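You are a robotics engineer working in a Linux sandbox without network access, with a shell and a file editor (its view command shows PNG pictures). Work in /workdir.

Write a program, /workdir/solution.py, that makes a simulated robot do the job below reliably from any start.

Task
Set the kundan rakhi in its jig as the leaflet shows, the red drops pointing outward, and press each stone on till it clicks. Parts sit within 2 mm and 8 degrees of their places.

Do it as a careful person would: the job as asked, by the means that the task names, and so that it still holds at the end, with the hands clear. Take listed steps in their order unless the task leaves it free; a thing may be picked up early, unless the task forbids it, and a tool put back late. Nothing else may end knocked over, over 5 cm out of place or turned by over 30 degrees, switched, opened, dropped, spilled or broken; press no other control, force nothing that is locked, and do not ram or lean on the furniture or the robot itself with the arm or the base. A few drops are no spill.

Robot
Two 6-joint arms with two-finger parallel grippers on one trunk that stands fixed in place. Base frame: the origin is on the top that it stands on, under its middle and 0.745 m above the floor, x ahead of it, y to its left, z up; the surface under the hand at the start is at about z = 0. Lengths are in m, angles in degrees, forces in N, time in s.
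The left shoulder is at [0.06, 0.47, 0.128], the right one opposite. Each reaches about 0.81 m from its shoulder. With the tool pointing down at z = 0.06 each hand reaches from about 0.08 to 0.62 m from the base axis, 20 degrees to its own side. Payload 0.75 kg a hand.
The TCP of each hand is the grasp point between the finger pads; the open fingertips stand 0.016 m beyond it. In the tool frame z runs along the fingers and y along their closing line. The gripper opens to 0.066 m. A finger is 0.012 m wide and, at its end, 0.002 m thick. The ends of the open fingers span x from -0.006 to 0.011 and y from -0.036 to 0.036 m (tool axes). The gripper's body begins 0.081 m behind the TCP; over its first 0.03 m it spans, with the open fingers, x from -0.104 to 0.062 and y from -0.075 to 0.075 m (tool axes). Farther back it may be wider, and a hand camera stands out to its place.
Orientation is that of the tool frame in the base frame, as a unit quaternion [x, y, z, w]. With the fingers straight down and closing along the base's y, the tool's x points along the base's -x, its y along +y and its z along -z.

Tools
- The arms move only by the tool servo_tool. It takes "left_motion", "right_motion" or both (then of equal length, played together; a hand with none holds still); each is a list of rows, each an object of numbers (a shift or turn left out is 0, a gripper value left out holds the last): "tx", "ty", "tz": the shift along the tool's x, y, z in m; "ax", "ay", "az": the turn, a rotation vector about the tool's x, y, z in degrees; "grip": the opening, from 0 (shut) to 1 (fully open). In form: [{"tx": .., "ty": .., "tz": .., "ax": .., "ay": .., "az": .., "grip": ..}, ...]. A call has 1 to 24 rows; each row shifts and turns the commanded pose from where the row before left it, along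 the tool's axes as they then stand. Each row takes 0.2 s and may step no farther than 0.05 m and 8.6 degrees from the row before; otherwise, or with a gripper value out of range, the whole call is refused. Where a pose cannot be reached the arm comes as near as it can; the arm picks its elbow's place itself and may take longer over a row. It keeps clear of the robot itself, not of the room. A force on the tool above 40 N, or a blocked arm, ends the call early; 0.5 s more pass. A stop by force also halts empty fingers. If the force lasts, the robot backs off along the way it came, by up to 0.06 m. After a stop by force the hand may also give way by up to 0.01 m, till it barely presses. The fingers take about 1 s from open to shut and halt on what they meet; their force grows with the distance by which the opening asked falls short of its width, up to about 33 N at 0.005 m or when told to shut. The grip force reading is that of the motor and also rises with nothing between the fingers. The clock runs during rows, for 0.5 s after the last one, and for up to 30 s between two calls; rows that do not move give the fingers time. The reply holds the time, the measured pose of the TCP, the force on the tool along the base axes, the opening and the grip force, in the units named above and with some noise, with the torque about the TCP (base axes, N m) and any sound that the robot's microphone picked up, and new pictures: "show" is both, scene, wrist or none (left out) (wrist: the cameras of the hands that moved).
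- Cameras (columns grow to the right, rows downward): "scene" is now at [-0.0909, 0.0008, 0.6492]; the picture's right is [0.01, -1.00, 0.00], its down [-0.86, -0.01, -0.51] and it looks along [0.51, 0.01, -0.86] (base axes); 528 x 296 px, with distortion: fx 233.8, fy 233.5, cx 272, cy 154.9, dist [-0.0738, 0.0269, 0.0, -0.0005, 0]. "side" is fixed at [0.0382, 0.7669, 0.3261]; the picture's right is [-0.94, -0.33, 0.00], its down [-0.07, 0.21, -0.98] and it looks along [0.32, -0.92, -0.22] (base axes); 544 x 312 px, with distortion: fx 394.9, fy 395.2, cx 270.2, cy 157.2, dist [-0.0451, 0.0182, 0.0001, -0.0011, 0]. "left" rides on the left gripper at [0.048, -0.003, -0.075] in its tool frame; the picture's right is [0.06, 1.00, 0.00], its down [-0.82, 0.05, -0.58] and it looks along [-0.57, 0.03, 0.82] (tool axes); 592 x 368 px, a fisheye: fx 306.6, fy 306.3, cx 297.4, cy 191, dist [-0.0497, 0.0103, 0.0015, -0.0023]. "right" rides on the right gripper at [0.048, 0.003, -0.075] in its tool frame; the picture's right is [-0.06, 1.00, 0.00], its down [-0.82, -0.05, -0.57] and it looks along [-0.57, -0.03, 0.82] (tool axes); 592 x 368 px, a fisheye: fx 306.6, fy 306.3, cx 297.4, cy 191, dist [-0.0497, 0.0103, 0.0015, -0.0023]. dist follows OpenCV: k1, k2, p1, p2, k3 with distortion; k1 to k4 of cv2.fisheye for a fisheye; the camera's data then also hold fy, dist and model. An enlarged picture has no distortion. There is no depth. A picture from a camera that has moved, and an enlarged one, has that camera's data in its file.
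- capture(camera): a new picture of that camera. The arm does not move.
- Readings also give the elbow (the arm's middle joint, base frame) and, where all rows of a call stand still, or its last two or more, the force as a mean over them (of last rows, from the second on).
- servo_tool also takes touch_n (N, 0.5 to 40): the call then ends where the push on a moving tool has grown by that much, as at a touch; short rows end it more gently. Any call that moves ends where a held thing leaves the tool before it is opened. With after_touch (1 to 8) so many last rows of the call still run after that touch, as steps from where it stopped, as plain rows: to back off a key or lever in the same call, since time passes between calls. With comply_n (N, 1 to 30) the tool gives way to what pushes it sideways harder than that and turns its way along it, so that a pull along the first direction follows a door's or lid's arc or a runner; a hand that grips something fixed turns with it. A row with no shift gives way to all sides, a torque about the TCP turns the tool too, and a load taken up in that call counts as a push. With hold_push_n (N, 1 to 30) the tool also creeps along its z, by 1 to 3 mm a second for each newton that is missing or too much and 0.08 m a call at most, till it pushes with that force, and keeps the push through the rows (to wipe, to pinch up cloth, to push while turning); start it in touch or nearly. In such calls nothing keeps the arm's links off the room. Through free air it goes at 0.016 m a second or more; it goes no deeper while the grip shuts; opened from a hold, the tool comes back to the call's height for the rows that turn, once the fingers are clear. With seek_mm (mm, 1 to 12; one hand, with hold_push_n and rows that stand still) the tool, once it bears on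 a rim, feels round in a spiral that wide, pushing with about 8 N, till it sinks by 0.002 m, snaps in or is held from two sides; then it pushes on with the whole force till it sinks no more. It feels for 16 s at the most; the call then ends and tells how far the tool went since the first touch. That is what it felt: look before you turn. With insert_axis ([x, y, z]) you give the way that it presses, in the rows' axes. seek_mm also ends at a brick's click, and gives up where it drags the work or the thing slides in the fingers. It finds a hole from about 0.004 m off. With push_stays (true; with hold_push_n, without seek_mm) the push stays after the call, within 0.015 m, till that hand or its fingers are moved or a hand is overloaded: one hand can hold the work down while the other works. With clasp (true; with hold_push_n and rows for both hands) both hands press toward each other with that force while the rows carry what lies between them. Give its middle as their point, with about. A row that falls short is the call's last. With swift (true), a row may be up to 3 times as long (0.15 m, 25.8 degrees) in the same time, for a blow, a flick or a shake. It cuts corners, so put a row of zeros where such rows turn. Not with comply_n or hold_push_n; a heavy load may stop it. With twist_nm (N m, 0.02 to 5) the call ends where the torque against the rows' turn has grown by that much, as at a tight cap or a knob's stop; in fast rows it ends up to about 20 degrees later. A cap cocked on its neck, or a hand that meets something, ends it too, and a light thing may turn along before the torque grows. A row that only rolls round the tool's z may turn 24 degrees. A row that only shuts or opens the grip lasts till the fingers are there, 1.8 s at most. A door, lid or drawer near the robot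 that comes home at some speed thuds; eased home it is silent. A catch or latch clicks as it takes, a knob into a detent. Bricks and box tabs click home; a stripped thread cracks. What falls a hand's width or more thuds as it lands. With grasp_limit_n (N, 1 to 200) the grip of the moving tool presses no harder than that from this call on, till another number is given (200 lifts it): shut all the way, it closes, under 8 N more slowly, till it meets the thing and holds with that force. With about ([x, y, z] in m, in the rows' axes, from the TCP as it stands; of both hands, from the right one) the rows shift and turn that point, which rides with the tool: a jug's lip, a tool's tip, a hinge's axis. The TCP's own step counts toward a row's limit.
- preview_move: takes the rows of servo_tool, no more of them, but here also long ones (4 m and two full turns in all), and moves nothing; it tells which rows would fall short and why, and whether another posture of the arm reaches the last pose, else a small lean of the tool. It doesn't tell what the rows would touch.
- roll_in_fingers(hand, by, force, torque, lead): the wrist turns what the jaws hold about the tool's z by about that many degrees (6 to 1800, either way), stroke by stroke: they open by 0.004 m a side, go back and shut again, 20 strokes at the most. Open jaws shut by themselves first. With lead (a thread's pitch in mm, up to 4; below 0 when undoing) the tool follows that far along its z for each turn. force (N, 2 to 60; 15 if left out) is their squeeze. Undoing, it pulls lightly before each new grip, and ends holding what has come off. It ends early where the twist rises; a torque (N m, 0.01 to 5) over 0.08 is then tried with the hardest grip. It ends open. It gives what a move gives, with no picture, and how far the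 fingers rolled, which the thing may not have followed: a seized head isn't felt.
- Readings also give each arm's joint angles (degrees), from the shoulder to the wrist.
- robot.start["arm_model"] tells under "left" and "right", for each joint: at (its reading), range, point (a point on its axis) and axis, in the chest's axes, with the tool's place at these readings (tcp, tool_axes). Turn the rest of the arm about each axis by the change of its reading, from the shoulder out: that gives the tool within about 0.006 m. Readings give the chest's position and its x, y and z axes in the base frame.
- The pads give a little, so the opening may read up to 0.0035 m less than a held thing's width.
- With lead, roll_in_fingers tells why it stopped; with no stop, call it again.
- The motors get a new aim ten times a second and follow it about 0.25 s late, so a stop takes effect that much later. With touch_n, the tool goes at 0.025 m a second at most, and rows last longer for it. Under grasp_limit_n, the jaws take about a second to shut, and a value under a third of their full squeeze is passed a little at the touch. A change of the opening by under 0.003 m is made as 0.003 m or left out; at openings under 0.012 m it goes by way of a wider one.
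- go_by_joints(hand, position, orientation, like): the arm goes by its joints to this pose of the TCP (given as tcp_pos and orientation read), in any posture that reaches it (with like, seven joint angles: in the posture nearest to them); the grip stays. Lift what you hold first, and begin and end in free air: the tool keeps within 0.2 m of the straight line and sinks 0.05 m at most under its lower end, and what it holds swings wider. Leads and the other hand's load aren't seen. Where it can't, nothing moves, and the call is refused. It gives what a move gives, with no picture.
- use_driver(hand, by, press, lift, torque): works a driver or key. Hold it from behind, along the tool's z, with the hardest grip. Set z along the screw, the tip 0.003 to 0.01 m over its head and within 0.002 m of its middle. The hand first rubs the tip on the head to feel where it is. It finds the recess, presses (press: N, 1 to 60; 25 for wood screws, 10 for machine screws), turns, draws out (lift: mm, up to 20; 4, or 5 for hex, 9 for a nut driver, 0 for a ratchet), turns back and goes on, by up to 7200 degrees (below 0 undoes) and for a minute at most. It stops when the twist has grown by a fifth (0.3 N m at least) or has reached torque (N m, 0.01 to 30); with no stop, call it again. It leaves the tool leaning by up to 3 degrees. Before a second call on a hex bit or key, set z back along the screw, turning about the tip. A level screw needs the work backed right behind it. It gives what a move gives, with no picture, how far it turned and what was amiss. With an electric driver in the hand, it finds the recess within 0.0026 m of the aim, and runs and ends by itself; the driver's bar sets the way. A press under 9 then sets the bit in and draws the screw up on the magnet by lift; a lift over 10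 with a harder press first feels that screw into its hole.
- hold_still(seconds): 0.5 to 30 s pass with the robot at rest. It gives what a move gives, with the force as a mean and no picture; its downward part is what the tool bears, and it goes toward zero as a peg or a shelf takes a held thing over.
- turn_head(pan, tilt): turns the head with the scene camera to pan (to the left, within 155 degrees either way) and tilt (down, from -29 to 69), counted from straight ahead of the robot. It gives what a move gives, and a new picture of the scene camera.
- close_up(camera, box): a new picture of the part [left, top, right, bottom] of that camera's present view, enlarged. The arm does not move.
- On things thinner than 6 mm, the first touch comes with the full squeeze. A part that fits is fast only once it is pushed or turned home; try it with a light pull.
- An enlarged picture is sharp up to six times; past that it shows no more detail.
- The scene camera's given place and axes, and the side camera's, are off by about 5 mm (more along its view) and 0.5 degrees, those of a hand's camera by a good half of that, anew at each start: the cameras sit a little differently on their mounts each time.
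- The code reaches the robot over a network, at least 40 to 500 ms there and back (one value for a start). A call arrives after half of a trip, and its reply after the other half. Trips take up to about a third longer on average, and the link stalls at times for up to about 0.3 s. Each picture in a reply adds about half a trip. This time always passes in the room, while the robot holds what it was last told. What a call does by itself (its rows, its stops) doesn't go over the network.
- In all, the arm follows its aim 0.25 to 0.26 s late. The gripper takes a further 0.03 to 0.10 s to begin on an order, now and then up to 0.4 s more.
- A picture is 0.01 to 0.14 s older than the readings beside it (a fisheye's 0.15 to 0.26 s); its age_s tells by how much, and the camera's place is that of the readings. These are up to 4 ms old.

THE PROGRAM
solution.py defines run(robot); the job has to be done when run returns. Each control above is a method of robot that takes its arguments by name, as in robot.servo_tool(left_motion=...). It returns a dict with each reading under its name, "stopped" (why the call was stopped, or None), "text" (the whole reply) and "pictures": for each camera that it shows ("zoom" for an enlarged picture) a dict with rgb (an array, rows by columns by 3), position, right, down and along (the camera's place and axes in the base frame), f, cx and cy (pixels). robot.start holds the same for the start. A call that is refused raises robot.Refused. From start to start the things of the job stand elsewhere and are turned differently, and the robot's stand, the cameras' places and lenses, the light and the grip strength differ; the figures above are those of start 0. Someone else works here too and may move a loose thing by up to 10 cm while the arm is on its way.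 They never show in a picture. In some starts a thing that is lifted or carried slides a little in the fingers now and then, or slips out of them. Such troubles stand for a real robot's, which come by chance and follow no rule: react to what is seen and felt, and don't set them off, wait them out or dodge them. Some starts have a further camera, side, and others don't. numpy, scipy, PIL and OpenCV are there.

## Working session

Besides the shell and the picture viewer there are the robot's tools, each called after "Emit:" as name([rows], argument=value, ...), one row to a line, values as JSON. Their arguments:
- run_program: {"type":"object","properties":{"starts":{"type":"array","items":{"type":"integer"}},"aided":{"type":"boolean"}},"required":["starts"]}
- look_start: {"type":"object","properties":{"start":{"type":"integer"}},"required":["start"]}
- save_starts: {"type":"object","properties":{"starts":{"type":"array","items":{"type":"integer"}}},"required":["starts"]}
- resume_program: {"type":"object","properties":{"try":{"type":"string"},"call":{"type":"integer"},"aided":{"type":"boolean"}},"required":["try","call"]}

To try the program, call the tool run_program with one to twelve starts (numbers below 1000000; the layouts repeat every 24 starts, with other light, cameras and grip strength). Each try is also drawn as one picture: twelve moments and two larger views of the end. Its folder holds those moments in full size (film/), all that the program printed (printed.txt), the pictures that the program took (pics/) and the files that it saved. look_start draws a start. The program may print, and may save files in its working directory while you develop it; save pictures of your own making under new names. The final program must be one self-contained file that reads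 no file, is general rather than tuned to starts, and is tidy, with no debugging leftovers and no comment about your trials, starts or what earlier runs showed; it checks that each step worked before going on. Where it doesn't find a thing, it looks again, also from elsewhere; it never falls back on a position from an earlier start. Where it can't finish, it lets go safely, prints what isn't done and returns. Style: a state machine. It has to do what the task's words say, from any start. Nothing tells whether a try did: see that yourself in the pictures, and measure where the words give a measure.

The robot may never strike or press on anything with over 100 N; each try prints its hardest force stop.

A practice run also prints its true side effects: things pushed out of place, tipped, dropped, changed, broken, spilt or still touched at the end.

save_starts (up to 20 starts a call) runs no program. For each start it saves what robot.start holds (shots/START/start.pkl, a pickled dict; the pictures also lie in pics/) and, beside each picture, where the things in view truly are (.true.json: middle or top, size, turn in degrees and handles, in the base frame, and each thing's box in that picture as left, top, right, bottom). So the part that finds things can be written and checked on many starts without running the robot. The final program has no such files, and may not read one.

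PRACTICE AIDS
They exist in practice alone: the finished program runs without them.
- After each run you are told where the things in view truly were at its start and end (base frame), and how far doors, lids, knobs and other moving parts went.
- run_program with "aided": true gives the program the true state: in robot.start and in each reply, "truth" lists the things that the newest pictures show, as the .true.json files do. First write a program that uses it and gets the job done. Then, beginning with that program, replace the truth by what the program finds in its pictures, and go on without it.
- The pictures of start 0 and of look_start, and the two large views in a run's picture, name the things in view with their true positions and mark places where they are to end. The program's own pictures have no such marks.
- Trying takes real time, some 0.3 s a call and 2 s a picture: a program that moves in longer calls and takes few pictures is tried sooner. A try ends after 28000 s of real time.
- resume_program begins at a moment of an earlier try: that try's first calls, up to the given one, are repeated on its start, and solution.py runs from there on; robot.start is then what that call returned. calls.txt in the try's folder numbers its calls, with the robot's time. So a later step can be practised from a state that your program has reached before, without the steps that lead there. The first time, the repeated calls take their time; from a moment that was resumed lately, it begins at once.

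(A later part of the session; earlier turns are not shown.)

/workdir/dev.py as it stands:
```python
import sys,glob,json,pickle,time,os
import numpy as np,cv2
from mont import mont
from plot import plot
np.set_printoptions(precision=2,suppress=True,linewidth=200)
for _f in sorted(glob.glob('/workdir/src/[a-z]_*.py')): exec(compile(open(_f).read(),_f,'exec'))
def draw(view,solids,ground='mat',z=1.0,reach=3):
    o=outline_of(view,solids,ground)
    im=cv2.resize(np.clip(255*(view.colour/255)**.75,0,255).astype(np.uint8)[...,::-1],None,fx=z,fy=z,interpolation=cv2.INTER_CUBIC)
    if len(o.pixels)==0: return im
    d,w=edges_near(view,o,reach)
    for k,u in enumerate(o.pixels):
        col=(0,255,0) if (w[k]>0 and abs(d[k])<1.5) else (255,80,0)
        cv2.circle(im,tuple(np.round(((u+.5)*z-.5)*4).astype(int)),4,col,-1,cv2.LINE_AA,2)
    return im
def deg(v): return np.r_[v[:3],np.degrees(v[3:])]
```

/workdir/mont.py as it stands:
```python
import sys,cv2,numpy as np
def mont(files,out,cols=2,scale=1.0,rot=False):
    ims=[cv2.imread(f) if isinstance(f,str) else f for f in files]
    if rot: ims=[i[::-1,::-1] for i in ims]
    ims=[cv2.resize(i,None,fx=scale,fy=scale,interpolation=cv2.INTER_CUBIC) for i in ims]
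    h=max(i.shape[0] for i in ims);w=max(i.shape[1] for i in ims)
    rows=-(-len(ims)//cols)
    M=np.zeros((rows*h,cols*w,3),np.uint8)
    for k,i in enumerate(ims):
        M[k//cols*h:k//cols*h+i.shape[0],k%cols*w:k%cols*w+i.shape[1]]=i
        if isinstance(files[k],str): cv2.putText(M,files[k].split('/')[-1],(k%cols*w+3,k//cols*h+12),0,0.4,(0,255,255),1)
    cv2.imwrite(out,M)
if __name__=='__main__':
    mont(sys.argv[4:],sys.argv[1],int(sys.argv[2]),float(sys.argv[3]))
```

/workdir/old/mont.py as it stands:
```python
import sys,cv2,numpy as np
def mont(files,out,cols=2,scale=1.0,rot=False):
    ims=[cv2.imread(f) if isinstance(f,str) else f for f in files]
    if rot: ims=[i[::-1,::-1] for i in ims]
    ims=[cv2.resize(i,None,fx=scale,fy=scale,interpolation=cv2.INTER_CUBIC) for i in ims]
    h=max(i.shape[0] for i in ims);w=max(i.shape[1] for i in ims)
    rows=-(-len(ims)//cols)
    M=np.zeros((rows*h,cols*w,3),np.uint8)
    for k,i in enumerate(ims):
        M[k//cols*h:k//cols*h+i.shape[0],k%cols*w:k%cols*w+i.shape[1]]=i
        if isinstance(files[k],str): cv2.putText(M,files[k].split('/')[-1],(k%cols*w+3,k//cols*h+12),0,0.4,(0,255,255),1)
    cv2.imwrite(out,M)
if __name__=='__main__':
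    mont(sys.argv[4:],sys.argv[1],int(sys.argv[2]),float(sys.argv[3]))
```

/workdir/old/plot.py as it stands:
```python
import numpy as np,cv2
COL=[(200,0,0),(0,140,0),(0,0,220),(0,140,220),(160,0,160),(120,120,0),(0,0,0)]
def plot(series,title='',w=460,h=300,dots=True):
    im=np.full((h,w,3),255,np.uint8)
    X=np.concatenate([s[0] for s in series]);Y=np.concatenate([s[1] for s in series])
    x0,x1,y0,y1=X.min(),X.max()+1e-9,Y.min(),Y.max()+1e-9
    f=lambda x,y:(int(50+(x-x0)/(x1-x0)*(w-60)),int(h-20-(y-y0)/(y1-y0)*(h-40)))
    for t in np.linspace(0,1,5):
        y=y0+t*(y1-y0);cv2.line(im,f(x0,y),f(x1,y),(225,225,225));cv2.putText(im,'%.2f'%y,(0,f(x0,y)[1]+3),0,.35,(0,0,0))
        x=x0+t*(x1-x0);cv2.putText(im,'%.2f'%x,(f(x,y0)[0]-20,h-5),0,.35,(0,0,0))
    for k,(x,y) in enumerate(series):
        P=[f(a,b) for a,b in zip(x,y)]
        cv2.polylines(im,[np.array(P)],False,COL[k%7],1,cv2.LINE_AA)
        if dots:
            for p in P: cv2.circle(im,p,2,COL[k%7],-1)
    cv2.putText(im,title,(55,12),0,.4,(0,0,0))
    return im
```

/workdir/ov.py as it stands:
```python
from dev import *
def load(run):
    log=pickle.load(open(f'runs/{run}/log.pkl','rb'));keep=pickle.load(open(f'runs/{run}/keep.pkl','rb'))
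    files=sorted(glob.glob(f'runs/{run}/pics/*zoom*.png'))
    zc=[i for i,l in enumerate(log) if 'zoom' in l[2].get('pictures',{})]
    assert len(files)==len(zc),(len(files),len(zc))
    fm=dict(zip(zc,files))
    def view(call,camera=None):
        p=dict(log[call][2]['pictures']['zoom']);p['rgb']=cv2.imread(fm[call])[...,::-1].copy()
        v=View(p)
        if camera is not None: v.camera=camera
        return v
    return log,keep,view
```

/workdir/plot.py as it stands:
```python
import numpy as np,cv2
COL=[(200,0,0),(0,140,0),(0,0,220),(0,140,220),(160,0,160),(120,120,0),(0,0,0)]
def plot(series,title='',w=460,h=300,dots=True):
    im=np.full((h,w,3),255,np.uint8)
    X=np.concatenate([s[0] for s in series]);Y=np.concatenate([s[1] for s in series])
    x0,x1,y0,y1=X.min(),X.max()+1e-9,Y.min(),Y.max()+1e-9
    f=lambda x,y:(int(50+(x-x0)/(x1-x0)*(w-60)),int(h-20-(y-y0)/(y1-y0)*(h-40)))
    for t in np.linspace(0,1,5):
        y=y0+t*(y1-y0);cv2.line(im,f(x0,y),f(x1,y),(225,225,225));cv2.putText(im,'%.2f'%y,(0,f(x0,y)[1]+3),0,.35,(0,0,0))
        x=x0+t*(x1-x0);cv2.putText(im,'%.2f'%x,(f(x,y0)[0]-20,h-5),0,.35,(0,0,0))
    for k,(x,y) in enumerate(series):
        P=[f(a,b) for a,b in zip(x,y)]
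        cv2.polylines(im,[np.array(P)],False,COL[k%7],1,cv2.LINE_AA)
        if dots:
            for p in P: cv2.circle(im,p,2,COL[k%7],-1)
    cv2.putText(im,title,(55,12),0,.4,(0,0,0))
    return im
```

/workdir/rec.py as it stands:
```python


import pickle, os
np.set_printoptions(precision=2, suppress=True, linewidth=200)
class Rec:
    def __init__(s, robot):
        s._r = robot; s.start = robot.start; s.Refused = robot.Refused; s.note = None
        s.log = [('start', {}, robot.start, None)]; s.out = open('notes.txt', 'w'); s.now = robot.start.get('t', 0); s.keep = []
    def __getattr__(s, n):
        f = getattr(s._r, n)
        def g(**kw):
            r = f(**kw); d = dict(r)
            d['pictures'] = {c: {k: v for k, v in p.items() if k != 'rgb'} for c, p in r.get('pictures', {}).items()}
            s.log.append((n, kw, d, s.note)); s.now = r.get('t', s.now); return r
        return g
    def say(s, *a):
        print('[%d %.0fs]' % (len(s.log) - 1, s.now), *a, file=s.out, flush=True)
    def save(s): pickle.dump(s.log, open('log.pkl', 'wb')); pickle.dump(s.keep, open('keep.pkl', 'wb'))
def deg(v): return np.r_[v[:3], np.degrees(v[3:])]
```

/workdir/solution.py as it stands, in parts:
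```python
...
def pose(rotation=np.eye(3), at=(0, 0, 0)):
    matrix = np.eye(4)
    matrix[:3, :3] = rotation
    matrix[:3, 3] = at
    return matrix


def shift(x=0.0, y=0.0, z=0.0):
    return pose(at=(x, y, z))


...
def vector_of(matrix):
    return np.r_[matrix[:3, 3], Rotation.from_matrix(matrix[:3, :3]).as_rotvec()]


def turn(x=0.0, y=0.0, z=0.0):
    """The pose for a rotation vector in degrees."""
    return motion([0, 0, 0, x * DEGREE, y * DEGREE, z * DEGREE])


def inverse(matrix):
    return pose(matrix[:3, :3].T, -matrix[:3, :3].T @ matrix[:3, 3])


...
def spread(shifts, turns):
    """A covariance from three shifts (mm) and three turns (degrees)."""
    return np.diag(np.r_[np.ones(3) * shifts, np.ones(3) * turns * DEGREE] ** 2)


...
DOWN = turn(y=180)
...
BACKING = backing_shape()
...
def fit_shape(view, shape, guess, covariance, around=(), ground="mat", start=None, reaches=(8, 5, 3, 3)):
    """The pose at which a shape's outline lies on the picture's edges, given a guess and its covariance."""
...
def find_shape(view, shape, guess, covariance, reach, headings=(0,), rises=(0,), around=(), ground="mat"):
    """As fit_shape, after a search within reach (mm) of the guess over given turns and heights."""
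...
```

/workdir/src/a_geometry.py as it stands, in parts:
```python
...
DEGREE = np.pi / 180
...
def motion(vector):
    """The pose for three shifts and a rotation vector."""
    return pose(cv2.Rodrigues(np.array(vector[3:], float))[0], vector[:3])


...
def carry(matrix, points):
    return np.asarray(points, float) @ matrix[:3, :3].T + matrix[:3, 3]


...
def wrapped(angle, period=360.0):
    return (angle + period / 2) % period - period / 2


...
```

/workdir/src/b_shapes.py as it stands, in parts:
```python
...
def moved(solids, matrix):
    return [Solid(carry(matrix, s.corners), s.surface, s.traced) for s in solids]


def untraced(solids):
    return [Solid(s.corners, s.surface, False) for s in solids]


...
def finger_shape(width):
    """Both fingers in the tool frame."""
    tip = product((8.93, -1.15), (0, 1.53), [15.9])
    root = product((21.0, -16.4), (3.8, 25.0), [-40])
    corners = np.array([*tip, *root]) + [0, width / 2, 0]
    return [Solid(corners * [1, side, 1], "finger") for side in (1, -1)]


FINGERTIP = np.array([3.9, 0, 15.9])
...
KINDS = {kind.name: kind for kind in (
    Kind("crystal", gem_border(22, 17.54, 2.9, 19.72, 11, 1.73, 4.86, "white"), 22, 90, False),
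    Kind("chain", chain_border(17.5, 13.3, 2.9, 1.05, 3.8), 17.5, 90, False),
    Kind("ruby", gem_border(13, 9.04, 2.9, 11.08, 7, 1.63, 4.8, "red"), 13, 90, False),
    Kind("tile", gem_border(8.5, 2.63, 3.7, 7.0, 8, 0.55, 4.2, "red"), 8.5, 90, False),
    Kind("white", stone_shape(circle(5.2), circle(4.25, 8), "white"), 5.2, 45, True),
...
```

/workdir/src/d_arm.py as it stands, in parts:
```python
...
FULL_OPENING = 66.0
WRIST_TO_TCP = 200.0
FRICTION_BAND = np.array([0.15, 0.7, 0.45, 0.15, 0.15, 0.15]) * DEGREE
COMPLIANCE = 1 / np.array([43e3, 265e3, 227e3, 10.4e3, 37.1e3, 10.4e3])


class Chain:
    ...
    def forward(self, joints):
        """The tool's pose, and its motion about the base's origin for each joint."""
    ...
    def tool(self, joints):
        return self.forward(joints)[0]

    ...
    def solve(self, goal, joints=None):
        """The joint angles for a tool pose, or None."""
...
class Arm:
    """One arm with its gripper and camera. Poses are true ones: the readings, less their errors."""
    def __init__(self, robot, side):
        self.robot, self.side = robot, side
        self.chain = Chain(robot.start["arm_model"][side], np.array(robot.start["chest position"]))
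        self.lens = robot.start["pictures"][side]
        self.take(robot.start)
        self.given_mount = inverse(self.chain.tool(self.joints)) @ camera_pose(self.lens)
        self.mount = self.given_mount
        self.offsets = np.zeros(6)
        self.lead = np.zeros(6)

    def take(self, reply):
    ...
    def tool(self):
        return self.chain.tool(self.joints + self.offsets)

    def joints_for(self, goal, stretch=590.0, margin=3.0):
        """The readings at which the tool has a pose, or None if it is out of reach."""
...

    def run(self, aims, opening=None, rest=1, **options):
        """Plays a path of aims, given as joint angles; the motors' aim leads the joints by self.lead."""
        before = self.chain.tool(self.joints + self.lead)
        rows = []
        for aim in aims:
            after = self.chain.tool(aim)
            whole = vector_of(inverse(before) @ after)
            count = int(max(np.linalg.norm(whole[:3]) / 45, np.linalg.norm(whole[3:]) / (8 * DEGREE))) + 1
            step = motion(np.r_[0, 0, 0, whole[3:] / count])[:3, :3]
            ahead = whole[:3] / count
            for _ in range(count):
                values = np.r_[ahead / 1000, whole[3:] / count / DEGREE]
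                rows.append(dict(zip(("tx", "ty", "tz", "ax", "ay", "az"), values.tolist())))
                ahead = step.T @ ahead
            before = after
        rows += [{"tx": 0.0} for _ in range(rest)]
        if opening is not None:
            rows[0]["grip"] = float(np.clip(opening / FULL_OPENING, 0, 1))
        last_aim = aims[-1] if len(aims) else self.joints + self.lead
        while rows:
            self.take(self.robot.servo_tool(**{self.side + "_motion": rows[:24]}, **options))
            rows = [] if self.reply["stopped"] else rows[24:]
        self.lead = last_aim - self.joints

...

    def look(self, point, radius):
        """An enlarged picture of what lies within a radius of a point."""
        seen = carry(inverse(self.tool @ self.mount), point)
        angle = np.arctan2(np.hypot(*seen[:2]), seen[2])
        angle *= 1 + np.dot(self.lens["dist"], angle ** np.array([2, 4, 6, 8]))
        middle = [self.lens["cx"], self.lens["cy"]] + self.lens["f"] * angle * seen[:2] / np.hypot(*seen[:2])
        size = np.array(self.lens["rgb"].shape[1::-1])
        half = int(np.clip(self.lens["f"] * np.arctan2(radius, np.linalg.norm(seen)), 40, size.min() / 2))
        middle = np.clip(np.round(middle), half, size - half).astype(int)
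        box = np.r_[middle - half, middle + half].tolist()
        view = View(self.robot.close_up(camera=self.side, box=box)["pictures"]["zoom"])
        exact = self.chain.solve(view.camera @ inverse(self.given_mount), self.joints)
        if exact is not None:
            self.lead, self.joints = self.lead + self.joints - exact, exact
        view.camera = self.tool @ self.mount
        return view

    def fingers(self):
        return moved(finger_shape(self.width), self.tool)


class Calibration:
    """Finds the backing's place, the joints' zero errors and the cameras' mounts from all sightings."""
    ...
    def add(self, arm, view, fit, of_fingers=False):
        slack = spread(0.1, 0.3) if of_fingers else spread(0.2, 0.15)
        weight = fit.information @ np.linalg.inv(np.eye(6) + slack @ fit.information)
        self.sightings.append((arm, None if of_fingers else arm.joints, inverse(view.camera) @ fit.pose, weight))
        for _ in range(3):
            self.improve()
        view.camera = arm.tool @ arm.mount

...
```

```bash
cd /workdir && cat > an9.py <<'E'
from dev import *
log=pickle.load(open('runs/011_start9/log.pkl','rb'));side='left'
class R: start=log[0][2]
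A=Arm(R,side);C=A.tool;Cs=[];Q=[];TAU=[];notes=[]
print(log[0][2]['left_orientation'],log[0][2]['left_tcp_pos'],log[300][2]['left_orientation'],log[300][2]['left_tcp_pos'])
for n,kw,r,note in log[1:]:
    if side+'_motion' not in kw: continue
    A.take(r)
    for row in kw[side+'_motion']: C=C@motion([row.get(x,0)*1e3 for x in('tx','ty','tz')]+[row.get(x,0)*DEGREE for x in('ax','ay','az')])
    T,Jm=A.chain.forward(A.joints);p=carry(T,(0,0,-200));F=np.array(r[side+'_wrist_force']);M=np.array(r[side+'_moment'])*1e3
    if note: Cs.append(C);Q.append(A.joints);TAU.append(-Jm.T@np.r_[F,M+np.cross(p,F)]/1e3);notes.append(note)
Q=np.array(Q);TAU=np.array(TAU)
if __name__=='__main__':
  for a,b in((295,345),(245,270)):
    for k in range(a,b): print(k,notes[k],Cs[k][:3,3],Rotation.from_matrix(Cs[k][:3,:3]).as_quat()*1000,'q',np.degrees(Q[k]-Q[a-1])[[3,5]],'tau',TAU[k,[3,5]]*100)
E
python3 an9.py
```

```text
[0.003, 1.0, 0.007, -0.006] [0.3309, 0.1199, 0.2308] [-0.007, 1.0, 0.001, -0.006] [0.299, 0.0606, 0.0866]
295 j5+1 [299.82  61.3   85.19] [ -5.76 999.96   2.88  -6.51] q [0. 0.] tau [-5.09  0.07]
296 j5+1 [299.82  61.3   85.19] [ -6.64 999.95   2.88  -6.5 ] q [0. 0.] tau [-8.68 -4.98]
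297 j5+1 [299.82  61.3   85.19] [ -7.51 999.95   2.89  -6.5 ] q [0. 0.] tau [-8.22 -2.9 ]
298 j5+1 [299.82  61.3   85.19] [ -8.38 999.94   2.9   -6.5 ] q [0. 0.] tau [-4.68 -1.97]
299 j5+1 [299.82  61.3   85.19] [ -9.25 999.93   2.9   -6.49] q [0. 0.] tau [-9.39 -2.9 ]
300 j5+1 [299.82  61.3   85.19] [-10.13 999.92   2.91  -6.49] q [-0.16  0.4 ] tau [-7.71 -1.08]
301 j5+1 [299.82  61.3   85.19] [-11.   999.91   2.92  -6.49] q [-0.16  0.4 ] tau [-8.27 -5.05]
302 j5+1 [299.82  61.3   85.19] [-11.87 999.9    2.92  -6.49] q [-0.16  0.4 ] tau [-5.42  2.93]
303 j5+1 [299.82  61.3   85.19] [-12.74 999.89   2.93  -6.48] q [-0.16  0.4 ] tau [-9.38 -3.03]
304 j5+1 [299.82  61.3   85.19] [-13.62 999.88   2.94  -6.48] q [-0.16  0.4 ] tau [-6.7  -3.93]
305 j5+1 [299.82  61.3   85.19] [-14.49 999.87   2.94  -6.48] q [-0.16  0.66] tau [9.45 4.04]
306 j5+1 [299.82  61.3   85.19] [-15.36 999.86   2.95  -6.48] q [-0.16  0.66] tau [9.85 5.02]
307 j5+1 [299.82  61.3   85.19] [-16.23 999.84   2.95  -6.47] q [-0.16  0.66] tau [5.66 4.06]
308 j5+1 [299.82  61.31  85.19] [-17.11 999.83   2.96  -6.47] q [-0.16  0.66] tau [10.98  6.01]
309 j5+1 [299.82  61.31  85.19] [-17.98 999.81   2.97  -6.47] q [-0.16  0.66] tau [5.37 3.06]
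310 j5+1 [299.82  61.31  85.19] [-18.85 999.8    2.97  -6.47] q [-0.16  1.37] tau [7.24 2.04]
311 j5+1 [299.82  61.31  85.19] [-19.72 999.78   2.98  -6.46] q [-0.16  1.37] tau [5.73 5.04]
312 j5+1 [299.82  61.31  85.19] [-20.6  999.76   2.99  -6.46] q [-0.16  1.43] tau [7.26 5.94]
313 j5+1 [299.82  61.31  85.19] [-21.47 999.74   2.99  -6.46] q [-0.16  1.43] tau [8.95 1.94]
314 j5+1 [299.82  61.31  85.19] [-22.34 999.73   3.    -6.46] q [-0.16  1.43] tau [7.   0.91]
315 j5+1 [299.82  61.31  85.19] [-23.21 999.71   3.01  -6.45] q [-0.36  2.02] tau [-2.27  0.04]
316 j5+1 [299.82  61.31  85.19] [-24.09 999.68   3.01  -6.45] q [-0.26  1.98] tau [6.4  5.03]
317 j5+1 [299.82  61.31  85.19] [-24.96 999.66   3.02  -6.45] q [-0.26  1.98] tau [3.02 0.04]
318 j5+1 [299.82  61.31  85.19] [-25.83 999.64   3.02  -6.45] q [-0.21  2.09] tau [8.09 5.03]
319 j5+1 [299.82  61.31  85.19] [-26.7  999.62   3.03  -6.44] q [-0.21  2.09] tau [7.81 4.03]
320 j5-1 [299.82  61.31  85.19] [-25.83 999.64   3.02  -6.45] q [-0.21  2.09] tau [7.81 7.93]
321 j5-1 [299.82  61.31  85.19] [-24.96 999.66   3.02  -6.45] q [-0.21  2.09] tau [7.49 3.89]
322 j5-1 [299.82  61.31  85.19] [-24.09 999.68   3.01  -6.45] q [-0.15  2.07] tau [ 6.53 -2.09]
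323 j5-1 [299.82  61.31  85.19] [-23.21 999.71   3.01  -6.45] q [-0.15  2.07] tau [ 6.72 -0.1 ]
324 j5-1 [299.82  61.31  85.19] [-22.34 999.73   3.    -6.46] q [-0.15  2.07] tau [7.22 2.05]
325 j5-1 [299.82  61.31  85.19] [-21.47 999.74   2.99  -6.46] q [-0.16  1.63] tau [5.3  2.09]
326 j5-1 [299.82  61.31  85.19] [-20.6  999.76   2.99  -6.46] q [-0.16  1.63] tau [8.39 2.05]
327 j5-1 [299.82  61.31  85.19] [-19.72 999.78   2.98  -6.46] q [-0.16  1.63] tau [4.2 1.1]
328 j5-1 [299.82  61.31  85.19] [-18.85 999.8    2.97  -6.47] q [-0.16  1.63] tau [5.11 1.03]
329 j5-1 [299.82  61.31  85.19] [-17.98 999.81   2.97  -6.47] q [-0.16  1.63] tau [5.45 1.03]
330 j5-1 [299.82  61.31  85.19] [-17.11 999.83   2.96  -6.47] q [-0.32  1.29] tau [-9.48 -1.79]
331 j5-1 [299.82  61.3   85.19] [-16.23 999.84   2.95  -6.47] q [-0.32  1.29] tau [-6.6  -1.91]
332 j5-1 [299.82  61.3   85.19] [-15.36 999.86   2.95  -6.48] q [-0.32  1.29] tau [-5.95 -2.97]
333 j5-1 [299.82  61.3   85.19] [-14.49 999.87   2.94  -6.48] q [-0.26  0.93] tau [ 8.03 -0.1 ]
334 j5-1 [299.82  61.3   85.19] [-13.62 999.88   2.94  -6.48] q [-0.26  0.93] tau [ 5.52 -0.09]
335 j5-1 [299.82  61.3   85.19] [-12.74 999.89   2.93  -6.48] q [-0.26  0.93] tau [ 9.65 -0.15]
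336 j5-1 [299.82  61.3   85.19] [-11.87 999.9    2.92  -6.49] q [-0.26  0.93] tau [9.2  4.09]
337 j5-1 [299.82  61.3   85.19] [-11.   999.91   2.92  -6.49] q [-0.22  0.47] tau [4.9  6.06]
338 j5-1 [299.82  61.3   85.19] [-10.13 999.92   2.91  -6.49] q [-0.22  0.47] tau [5.85 0.03]
339 j5-1 [299.82  61.3   85.19] [ -9.25 999.93   2.9   -6.49] q [-0.22  0.47] tau [6.47 4.03]
340 j5-1 [299.82  61.3   85.19] [ -8.38 999.94   2.9   -6.5 ] q [-0.22  0.47] tau [7.16 1.04]
341 j5-1 [299.82  61.3   85.19] [ -7.51 999.95   2.89  -6.5 ] q [-0.22  0.47] tau [ 3.13 -0.91]
342 j5-1 [299.82  61.3   85.19] [ -6.64 999.95   2.88  -6.5 ] q [-0.22 -0.09] tau [ 5.57 -2.95]
343 j5-1 [299.82  61.3   85.19] [ -5.76 999.96   2.88  -6.51] q [-0.22 -0.09] tau [6.33 1.05]
344 j5-1 [299.82  61.3   85.19] [ -4.89 999.96   2.87  -6.51] q [-0.22 -0.09] tau [8.91 2.  ]
245 j3+1 [299.53  61.14  85.2 ] [ -5.18 999.96   2.48  -7.23] q [0. 0.] tau [ 7.26 -0.1 ]
246 j3+1 [299.24  60.97  85.2 ] [ -5.41 999.95   2.05  -7.96] q [0.18 0.15] tau [10.19  3.72]
247 j3+1 [298.95  60.8   85.21] [ -5.64 999.95   1.63  -8.69] q [0.18 0.38] tau [8.1  1.86]
248 j3+1 [298.66  60.63  85.21] [ -5.88 999.94   1.2   -9.41] q [0.24 0.36] tau [9.64 1.72]
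249 j3+1 [298.37  60.46  85.22] [ -6.11 999.93   0.78 -10.14] q [0.24 0.37] tau [8.8  4.72]
250 j3+1 [298.08  60.28  85.22] [ -6.35 999.92   0.36 -10.87] q [0.24 0.37] tau [6.03 0.73]
251 j3+1 [297.79  60.11  85.23] [ -6.58 999.91  -0.06 -11.59] q [0.24 0.37] tau [7.22 0.73]
252 j3+1 [297.5   59.94  85.24] [ -6.82 999.9   -0.48 -12.32] q [0.24 0.37] tau [7.78 2.73]
253 j3+1 [297.21  59.77  85.24] [ -7.05 999.89  -0.9  -13.05] q [0.77 0.36] tau [ 6.85 -1.83]
254 j3+1 [296.93  59.6   85.25] [ -7.29 999.88  -1.32 -13.77] q [0.77 0.37] tau [7.29 0.35]
255 j3+1 [296.64  59.43  85.26] [ -7.52 999.87  -1.74 -14.5 ] q [0.77 0.37] tau [3.06 2.42]
256 j3+1 [296.35  59.26  85.27] [ -7.76 999.85  -2.17 -15.23] q [0.95 0.3 ] tau [9.1  4.16]
257 j3+1 [296.06  59.08  85.28] [ -8.   999.84  -2.59 -15.95] q [0.96 0.32] tau [11.89  2.97]
258 j3+1 [295.77  58.91  85.29] [ -8.24 999.82  -3.01 -16.68] q [0.96 0.32] tau [9.55 2.15]
259 j3+1 [295.48  58.74  85.3 ] [ -8.48 999.81  -3.43 -17.4 ] q [1.06 0.42] tau [3.31 3.03]
260 j3+1 [295.19  58.57  85.31] [ -8.72 999.79  -3.85 -18.13] q [1.65 0.18] tau [3.48 1.33]
261 j3+1 [294.91  58.39  85.33] [ -8.96 999.77  -4.27 -18.86] q [1.59 0.23] tau [-1.3   0.73]
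262 j3+1 [294.62  58.22  85.34] [ -9.2  999.75  -4.69 -19.58] q [1.63 0.19] tau [2.5  3.74]
263 j3+1 [294.33  58.05  85.35] [ -9.43 999.74  -5.12 -20.31] q [1.63 0.3 ] tau [1.31 5.3 ]
264 j3+1 [294.04  57.87  85.37] [ -9.67 999.72  -5.54 -21.03] q [1.71 0.44] tau [8.93 5.29]
265 j3+1 [293.76  57.7   85.38] [ -9.91 999.7   -5.96 -21.76] q [1.71 0.45] tau [7.83 2.69]
266 j3+1 [293.47  57.53  85.4 ] [-10.15 999.68  -6.38 -22.48] q [1.81 0.38] tau [4.86 4.54]
267 j3+1 [293.18  57.36  85.41] [-10.4  999.65  -6.8  -23.21] q [2.28 0.39] tau [7.84 1.68]
268 j3+1 [292.9   57.18  85.43] [-10.63 999.63  -7.22 -23.94] q [2.28 0.39] tau [5.96 1.8 ]
269 j3+1 [292.61  57.01  85.45] [-10.87 999.61  -7.64 -24.66] q [2.28 0.39] tau [7.72 6.56]
```

```bash
cd /workdir && cat > an10.py <<'E'
from an9 import *
P=np.array([carry(A.chain.tool(q),FINGERTIP)-carry(C,FINGERTIP) for q,C in zip(Q,Cs)])
u=np.r_[(Cs[0][:3,3]-A.chain.shoulder)[:2],0];u/=np.linalg.norm(u);w=np.cross([0,0,1],u)
x=np.arange(200)
mont([plot([(x,P[:200]@v)],t,1400,260) for v,t in((u,'radial'),(w,'side'),(np.array([0,0,1]),'z'))],'pics/o1.png',1)
E
python3 an10.py
```

```text
[0.003, 1.0, 0.007, -0.006] [0.3309, 0.1199, 0.2308] [-0.007, 1.0, 0.001, -0.006] [0.299, 0.0606, 0.0866]
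```

View /workdir/pics/o1.png

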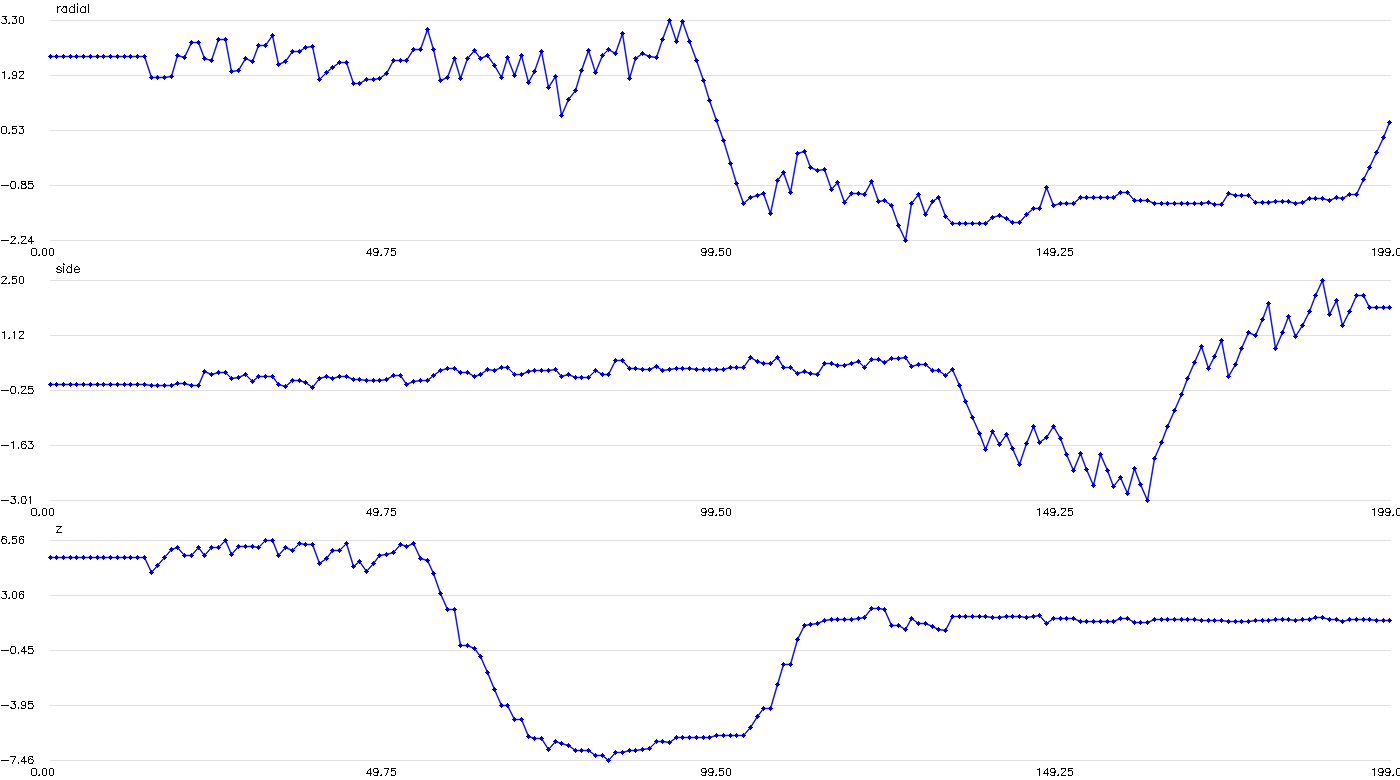

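```bash
cd /workdir && cat > an11.py <<'E'
from dev import *
log=pickle.load(open(f'runs/{sys.argv[1]}/log.pkl','rb'));side=sys.argv[2]
class R: start=log[0][2]
A=Arm(R,side);C=A.tool;E=[];x=[];DQ=[]
for k,(n,kw,r,note) in enumerate(log):
    if side+'_motion' not in kw: continue
    q0=A.joints;A.take(r)
    for row in kw[side+'_motion']: C=C@motion([row.get(x,0)*1e3 for x in('tx','ty','tz')]+[row.get(x,0)*DEGREE for x in('ax','ay','az')])
    if r['stopped']: break
    qc=A.chain.solve(C,A.joints)
    if qc is None: continue
    E.append(np.degrees(wrapped(qc-A.joints,2*np.pi)));x.append(k);DQ.append(np.degrees(A.joints-q0))
E=np.array(E);x=np.array(x)
mont([plot([(x,E[:,j])],'lead joint %d'%j,700,260) for j in range(6)],'pics/o1.png',2)
E
python3 an11.py 010_start9 left
```

```text
(no output)
```

View /workdir/pics/o1.png

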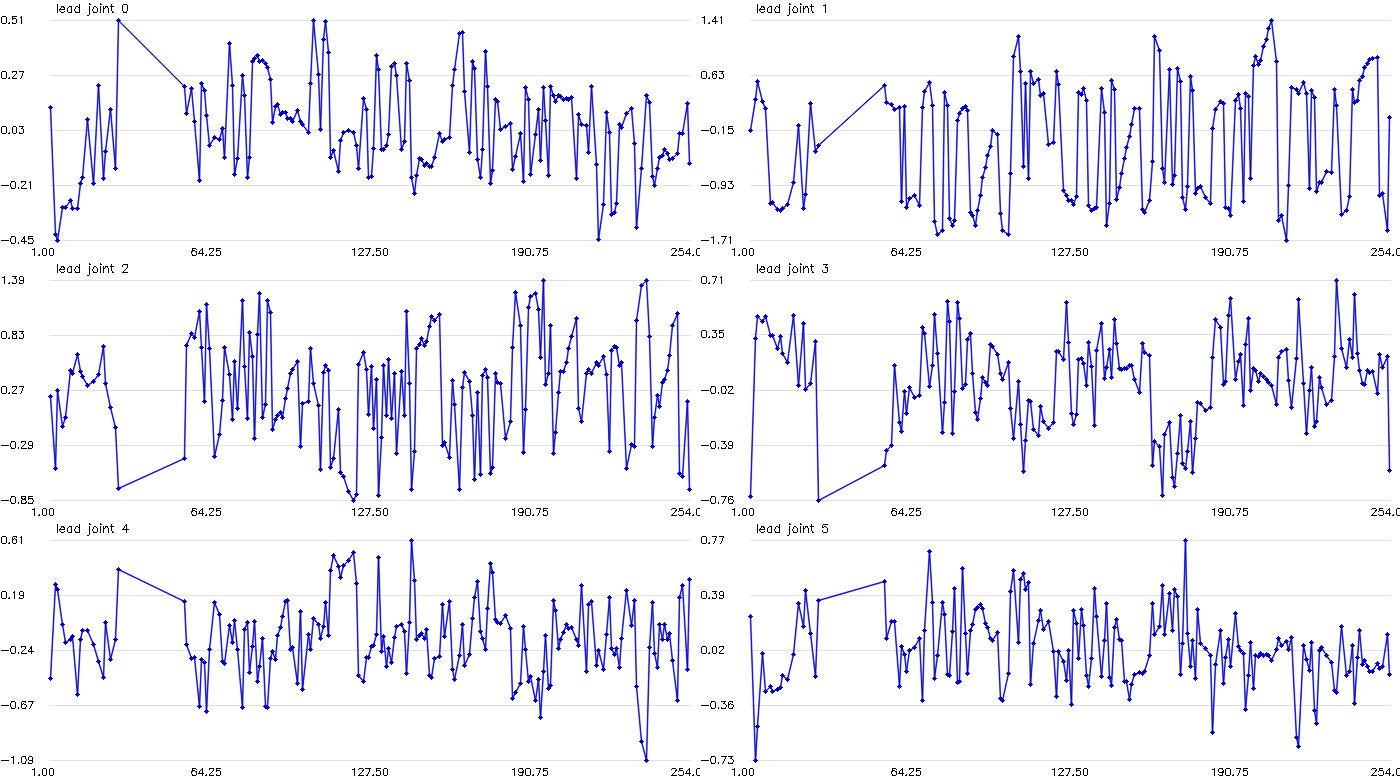

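```bash
cd /workdir && ls old; python3 - <<'E'
from ov import *
log,keep,view=load('010_start9')
ims=[]
for k in keep:
    if k['tag']=='held' and k['kind'] in('crystal','chain','ruby','tile','white','green'):
        v=view(k['call'],k['camera'])
        if any(k['kind']==n for n,_ in ims): continue
        im=draw(v,moved(KINDS[k['kind']].shape,k['pose'])+untraced(moved(finger_shape(k['width']),k['tool'])))
        ims.append((k['kind'],im))
mont([i for _,i in ims],'pics/o1.png',3,1.0)
E
```

```text
an1.py
an2.py
an3.py
an4.py
an5.py
c1.py
c2.py
calib.py
e1.py
e2.py
e3.py
e4.py
e5.py
f1.py
k1.py
k2.py
kin.py
lib0.py
mont.py
plot.py
tab.py
vis.py
```

View /workdir/pics/o1.png

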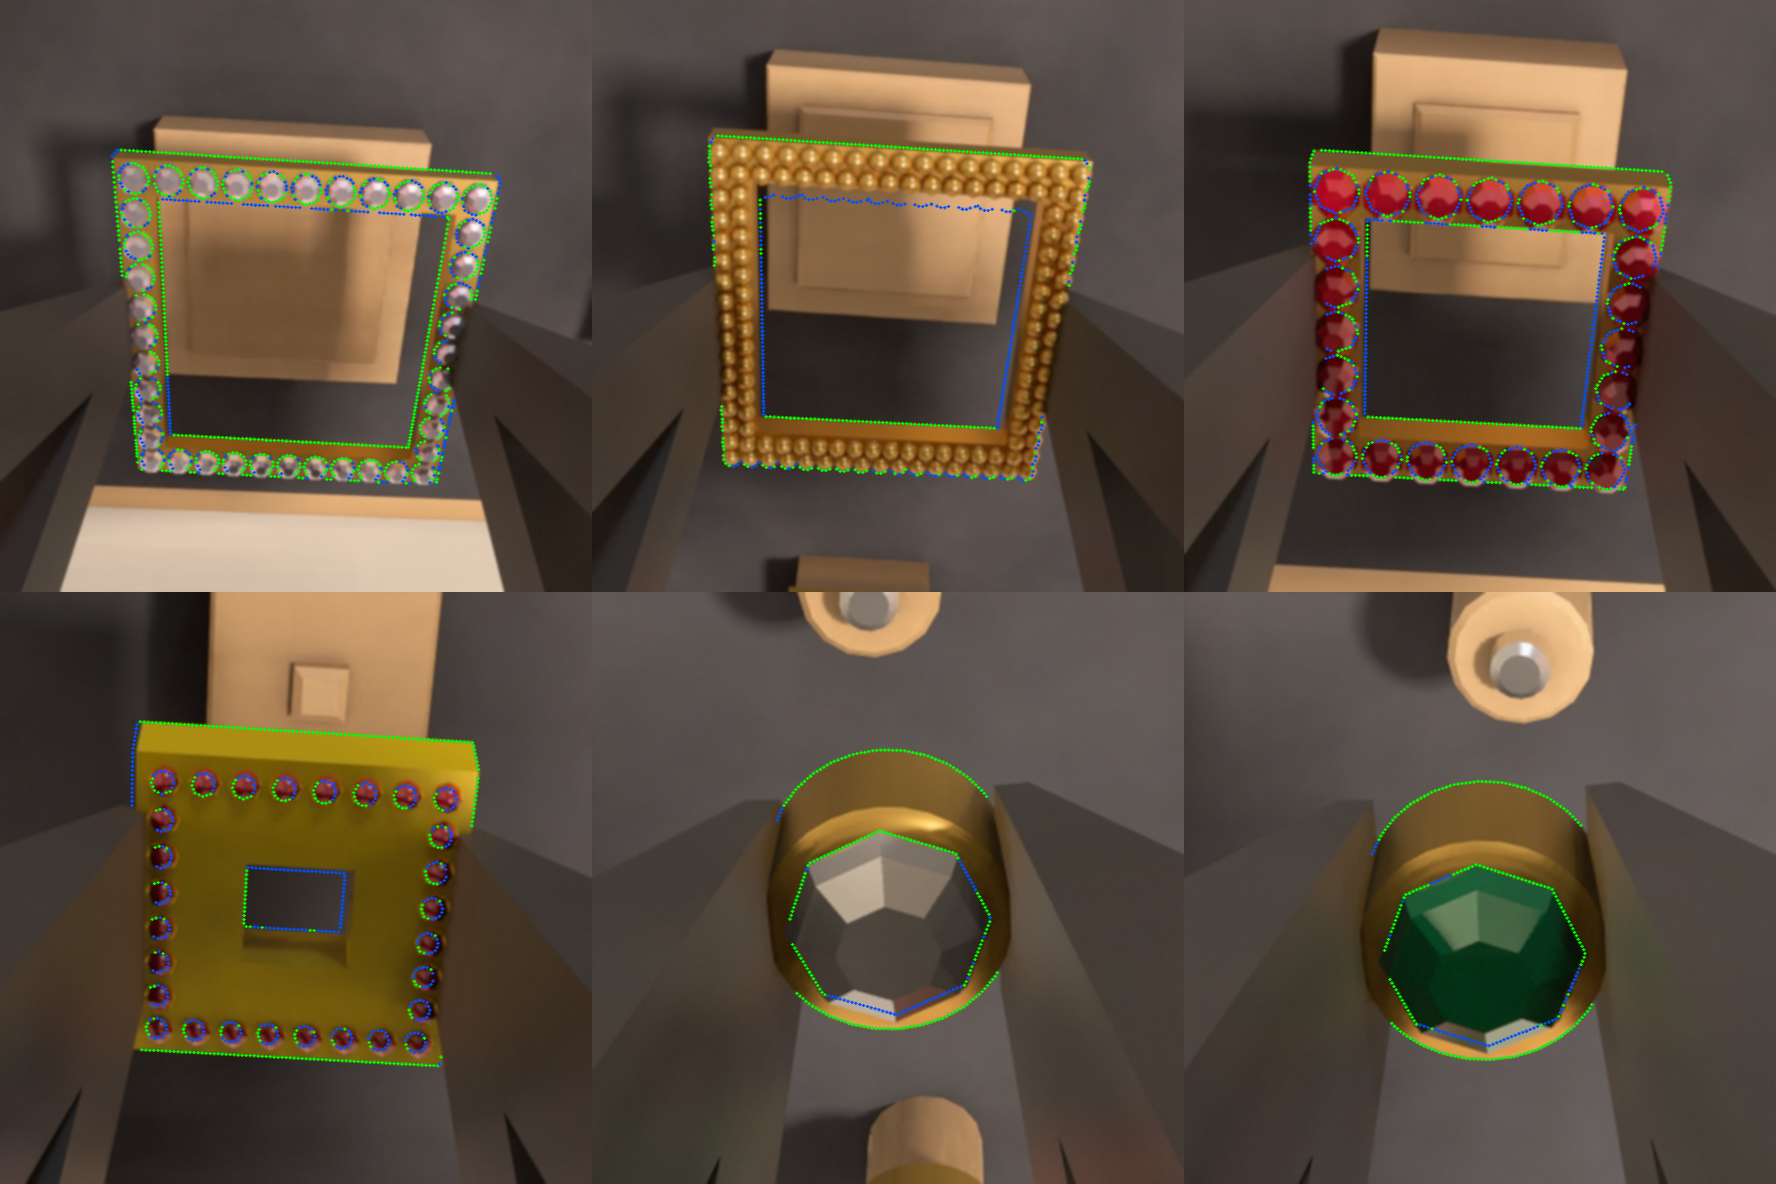

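```bash
cd /workdir && python3 - <<'E'
s=open('src/d_arm.py').read()
a=s.index('    def run(self, aims');b=s.index('    def look(self')
new='''    def send(self, aims, opening=None, rest=1, **options):
        """Plays a path of the motors' aims, given as joint angles."""
        rows = []
        for joints in aims:
            after = self.chain.tool(joints)
            rows += rows_for(inverse(self.aim) @ after)
            self.aim = after
        rows += [{"tx": 0.0} for _ in range(rest)]
        if opening is not None:
            rows[0]["grip"] = float(np.clip(opening / FULL_OPENING, 0, 1))
        while rows:
            self.take(self.robot.servo_tool(**{self.side + "_motion": rows[:24]}, **options))
            rows = rows[24:]
            if self.reply["stopped"]:
                self.aim = self.chain.tool(self.joints)
                return False
        return True

    def lead(self, way):
        """How far the motors must aim past the joints to move them in a given direction."""
        return self.sag + FRICTION_BAND * np.clip(way / (0.05 * DEGREE), -1, 1)

    def follow(self, path, opening=None):
        """Moves through free air along joint readings, and learns from what it falls short by."""
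        aims, lead = [], self.sag + 1
        for before, after in zip([self.joints, *path], path):
            last, lead = lead, self.lead(after - before)
            if abs(lead - last)[1:3].max() > FRICTION_BAND[2]:
                aims.append(before + lead)
            aims.append(after + lead)
        if not self.send(aims, opening):
            return False
        slid = abs(after - before) > 0.1 * DEGREE
        self.sag = self.sag + 0.6 * slid * np.clip(after - self.joints, -DEGREE, DEGREE)
        return True

    def near(self, goal, joints=None):
        """The readings for a pose close to given ones."""
        joints = self.joints if joints is None else joints
        exact = self.chain.solve(goal, joints + self.offsets)
        return joints if exact is None else joints + wrapped(exact - self.offsets - joints, 2 * np.pi)

    def go(self, goal, opening=None):
        """Moves in a straight line, turning the wrist the way its joints allow."""
        start, end, here = self.joints, self.joints_for(goal, stretch=600, margin=1), self.tool[:3, 3]
        count = int(max(np.linalg.norm(goal[:3, 3] - here) / 35, abs(end - start).max() / (7 * DEGREE))) + 1
        path = []
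        for share in np.arange(1, count + 1) / count:
            between = start + (end - start) * share
            turned = self.chain.tool(between + self.offsets)[:3, :3]
            path.append(self.near(pose(turned, here + (goal[:3, 3] - here) * share), between))
        return self.follow(path, opening)

    def miss(self, goal, point):
        """How far a point of the tool lies from where it would be at a pose, and the turn between."""
        tool = self.tool
        return carry(tool, point) - carry(goal, point), vector_of(tool @ inverse(goal))[3:] / DEGREE

    def settle(self, goal, point=FINGERTIP, aside=0.5, height=0.8, tries=8):
        """Comes down onto a pose, always along the same arc, till a point of the tool is in place."""
        end = self.near(goal)
        outward = np.r_[goal[:2, 3] - self.chain.shoulder[:2], 0]
        rolled = turn(*outward / np.linalg.norm(outward) * 1.2 + [0, 0, 1.5])
        top = self.near(shift(0, 0, 12) @ pose(rolled[:3, :3] @ goal[:3, :3], goal[:3, 3]), end)
        for _ in range(tries):
            if not self.follow([top, end + (top - end) * 0.4, end]):
                return False
            gap, twist = self.miss(goal, point)
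            if np.hypot(*gap[:2]) < aside and abs(gap[2]) < height and np.linalg.norm(twist) < 1.0:
                return True
        return False

    def grip(self, opening, **options):
        self.send([], opening=opening, rest=4, **options)

'''
s=s[:a]+new+s[b:]
s=s.replace('''FRICTION_BAND = np.array([0.15, 0.7, 0.45, 0.15, 0.15, 0.15]) * DEGREE
COMPLIANCE = 1 / np.array([43e3, 265e3, 227e3, 10.4e3, 37.1e3, 10.4e3])
''','''FRICTION_BAND = np.array([0.2, 0.85, 0.5, 0.2, 0.2, 0.15]) * DEGREE
COMPLIANCE = 1 / np.array([43e3, 200e3, 180e3, 10.4e3, 37.1e3, 10.4e3])


def rows_for(change):
    """The rows of servo_tool that add up to a change of pose, in a straight line."""
    ahead, twist = np.split(vector_of(change), 2)
    count = int(max(np.linalg.norm(ahead) / 45, np.linalg.norm(twist) / (8 * DEGREE))) + 1
    steps = [motion(np.r_[0, 0, 0, -twist * k / count])[:3, :3] @ ahead for k in range(count)]
    return [dict(zip(("tx", "ty", "tz", "ax", "ay", "az"), (np.r_[step / 1000, twist / DEGREE] / count).tolist()))
            for step in steps]
''')
s=s.replace('''        self.lead = np.zeros(6)
''','''        self.aim = self.chain.tool(self.joints)
        self.sag = np.array([0, -0.45, 0, 0, 0, 0]) * DEGREE
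''')
s=s.replace('''            self.lead, self.joints = self.lead + self.joints - exact, exact
''','''            self.joints = exact
''')
open('src/d_arm.py','w').write(s)
E
cat > x3.py <<'E'
def run(robot):
    robot=Rec(robot)
    try: Exp(robot).main()
    finally: robot.save()
class Exp:
    def __init__(s,robot):
        s.robot=robot;s.say=robot.say
        s.arms=[Arm(robot,'left'),Arm(robot,'right')]
        s.truth=robot.start['truth']
        B=np.array([t['centre'] for t in s.truth if t['name']=='rakhi backing'][0])*1e3;B[2]=27
        s.cal=Calibration(s.arms,shift(*B));s.B=B;s.rng=np.random.default_rng(1)
    def keep(s,tag,arm,view,**kw):
        s.robot.keep.append(dict(tag=tag,call=len(s.robot.log)-1,side=arm.side,joints=arm.joints,width=arm.width,camera=view.camera,tool=arm.tool,backing=s.cal.backing,**kw))
    def park(s,a):
        t=a.tool
        if t[2,3]<150:
            up=shift(0,0,150-t[2,3])@t
            if a.joints_for(up) is not None: a.go(up)
        a.go(shift(330,a.chain.shoulder[1]*.9,230)@DOWN)
    def scene(s): return moved(BACKING,s.cal.backing)
    def views(s,a,P,n,ds,tilts,clear):
        cands=[]
        for yaw,(tx,ty),d in product(range(-180,180,30),tilts,ds):
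            R=turn(z=yaw+7)@DOWN@turn(tx,ty)
            ray=FINGERTIP+[8,0,0]-a.mount[:3,3];aim=a.mount[:3,3]+ray/np.linalg.norm(ray)*d
            T=shift(*P)@R@shift(*-aim);q=a.joints_for(T,575,10)
            if q is not None and carry(T,[[3.9,35,16],[3.9,-35,16]])[:,2].min()>P[2]+clear and carry(T,[[-104,0,-80]])[0,0]<s.B[0]+200: cands.append((q,T,d))
        chosen=[min(cands,key=lambda c:abs(c[0][5]-a.joints[5])+abs(c[0][3]))]
        while len(chosen)<n: chosen.append(max(cands,key=lambda c:min(np.linalg.norm((c[0]-o[0])*[1,1,1,1,1,.4]) for o in chosen)))
        return chosen[:1]+sorted(chosen[1:],key=lambda c:c[0][5])
    def hop(s,a,T,z=100):
        t=a.tool
        for G in(shift(0,0,max(0,z-t[2,3]))@t,shift(0,0,max(0,z-T[2,3]))@T):
            if a.joints_for(G,595) is not None: a.go(G)
        a.go(T);s.say('  go miss',*a.miss(T,FINGERTIP))
    def calibrate(s,a):
        B=s.cal.backing[:3,3]
        for k,(q,T,d) in enumerate(s.views(a,B,12,(150,190),[(0,0),(20,0),(-20,0),(0,20),(0,-25),(15,-20),(-15,-20)],28)):
            s.hop(a,T);v=a.look(s.cal.backing[:3,3],62)
            if k==0: f=find_shape(v,BACKING,s.cal.backing,spread(15,6),25,(-8,-4,0,4,8),(-15,-10,-5,0,5,10,15),a.fingers());f=fit_shape(v,BACKING,f.pose,spread(15,6),a.fingers(),reaches=(14,8,5,3,3))
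            else: f=find_shape(v,BACKING,s.cal.backing,spread(5,3),10,(-2,0,2),(-4,0,4),a.fingers())
            s.say('view',k,deg(vector_of(inverse(s.cal.backing)@f.pose)),round(f.support,2),f.edges);s.keep('backing',a,v,pose=f.pose)
            if f.support>.5: s.cal.add(a,v,f)
        T=shift(*B)@turn(z=0)@DOWN
        T=min((turn(z=y)@DOWN for y in (0,90,180,270)),key=lambda R:abs((a.joints_for(shift(*B+[0,0,60])@R) if a.joints_for(shift(*B+[0,0,60])@R) is not None else np.ones(6)*9)[5]))
        aim=a.mount[:3,3]+(FINGERTIP-a.mount[:3,3])*1.55
        s.hop(a,shift(*s.cal.backing[:3,3])@T@shift(*-aim))
        for w in(45,30,15):
            a.grip(w);v=a.look(carry(a.tool,FINGERTIP),32)
            f=find_shape(v,finger_shape(a.width),a.tool,spread(4,.4),10,rises=(-6,-3,0,3,6),around=s.scene())
            s.say('fingers',deg(vector_of(inverse(a.tool)@f.pose)),round(f.support,2),f.edges);s.keep('fingers',a,v,pose=f.pose)
            if f.support>.5: s.cal.add(a,v,f,True)
        a.grip(66)
        s.say(a.side,'offsets',np.degrees(a.offsets),'mount',deg(vector_of(inverse(a.given_mount)@a.mount)),'B',deg(vector_of(s.cal.backing)))
    def main(s):
        L,R=s.arms
        for a in s.arms: s.park(a)
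        def at(name,k=0):
            c=np.array([t['centre'] for t in s.truth if t['name']==name][k])*1e3;c[2]=20;return c
        for a,parts in((L,[('crystal',at('crystal border')),('chain',at('ball chain border')),('ruby',at('ruby border')),('tile',at('centre tile'))]),
                       (R,[('white',at('round stone',4)),('drop',at('drop stone',2)),('green',at('round stone',2))])):
            s.calibrate(a)
            for name,P in parts:
                kind=KINDS[name]
                for q,T,d in s.views(a,P,6,(122,),[(0,0),(0,10),(0,-12),(8,0),(-8,0)],12):
                    s.hop(a,T,80)
                    for k in range(3):
                        a.settle(T,tries=1);s.say('  settle',k,*a.miss(T,FINGERTIP),np.degrees(a.sag))
                    v=a.look(P,kind.half*1.5+8);s.keep('part',a,v,pose=shift(*P),kind=name)
            s.park(a)
E
cat src/[a-d]_*.py rec.py x3.py > solution.py
```

```text
(no output)
```

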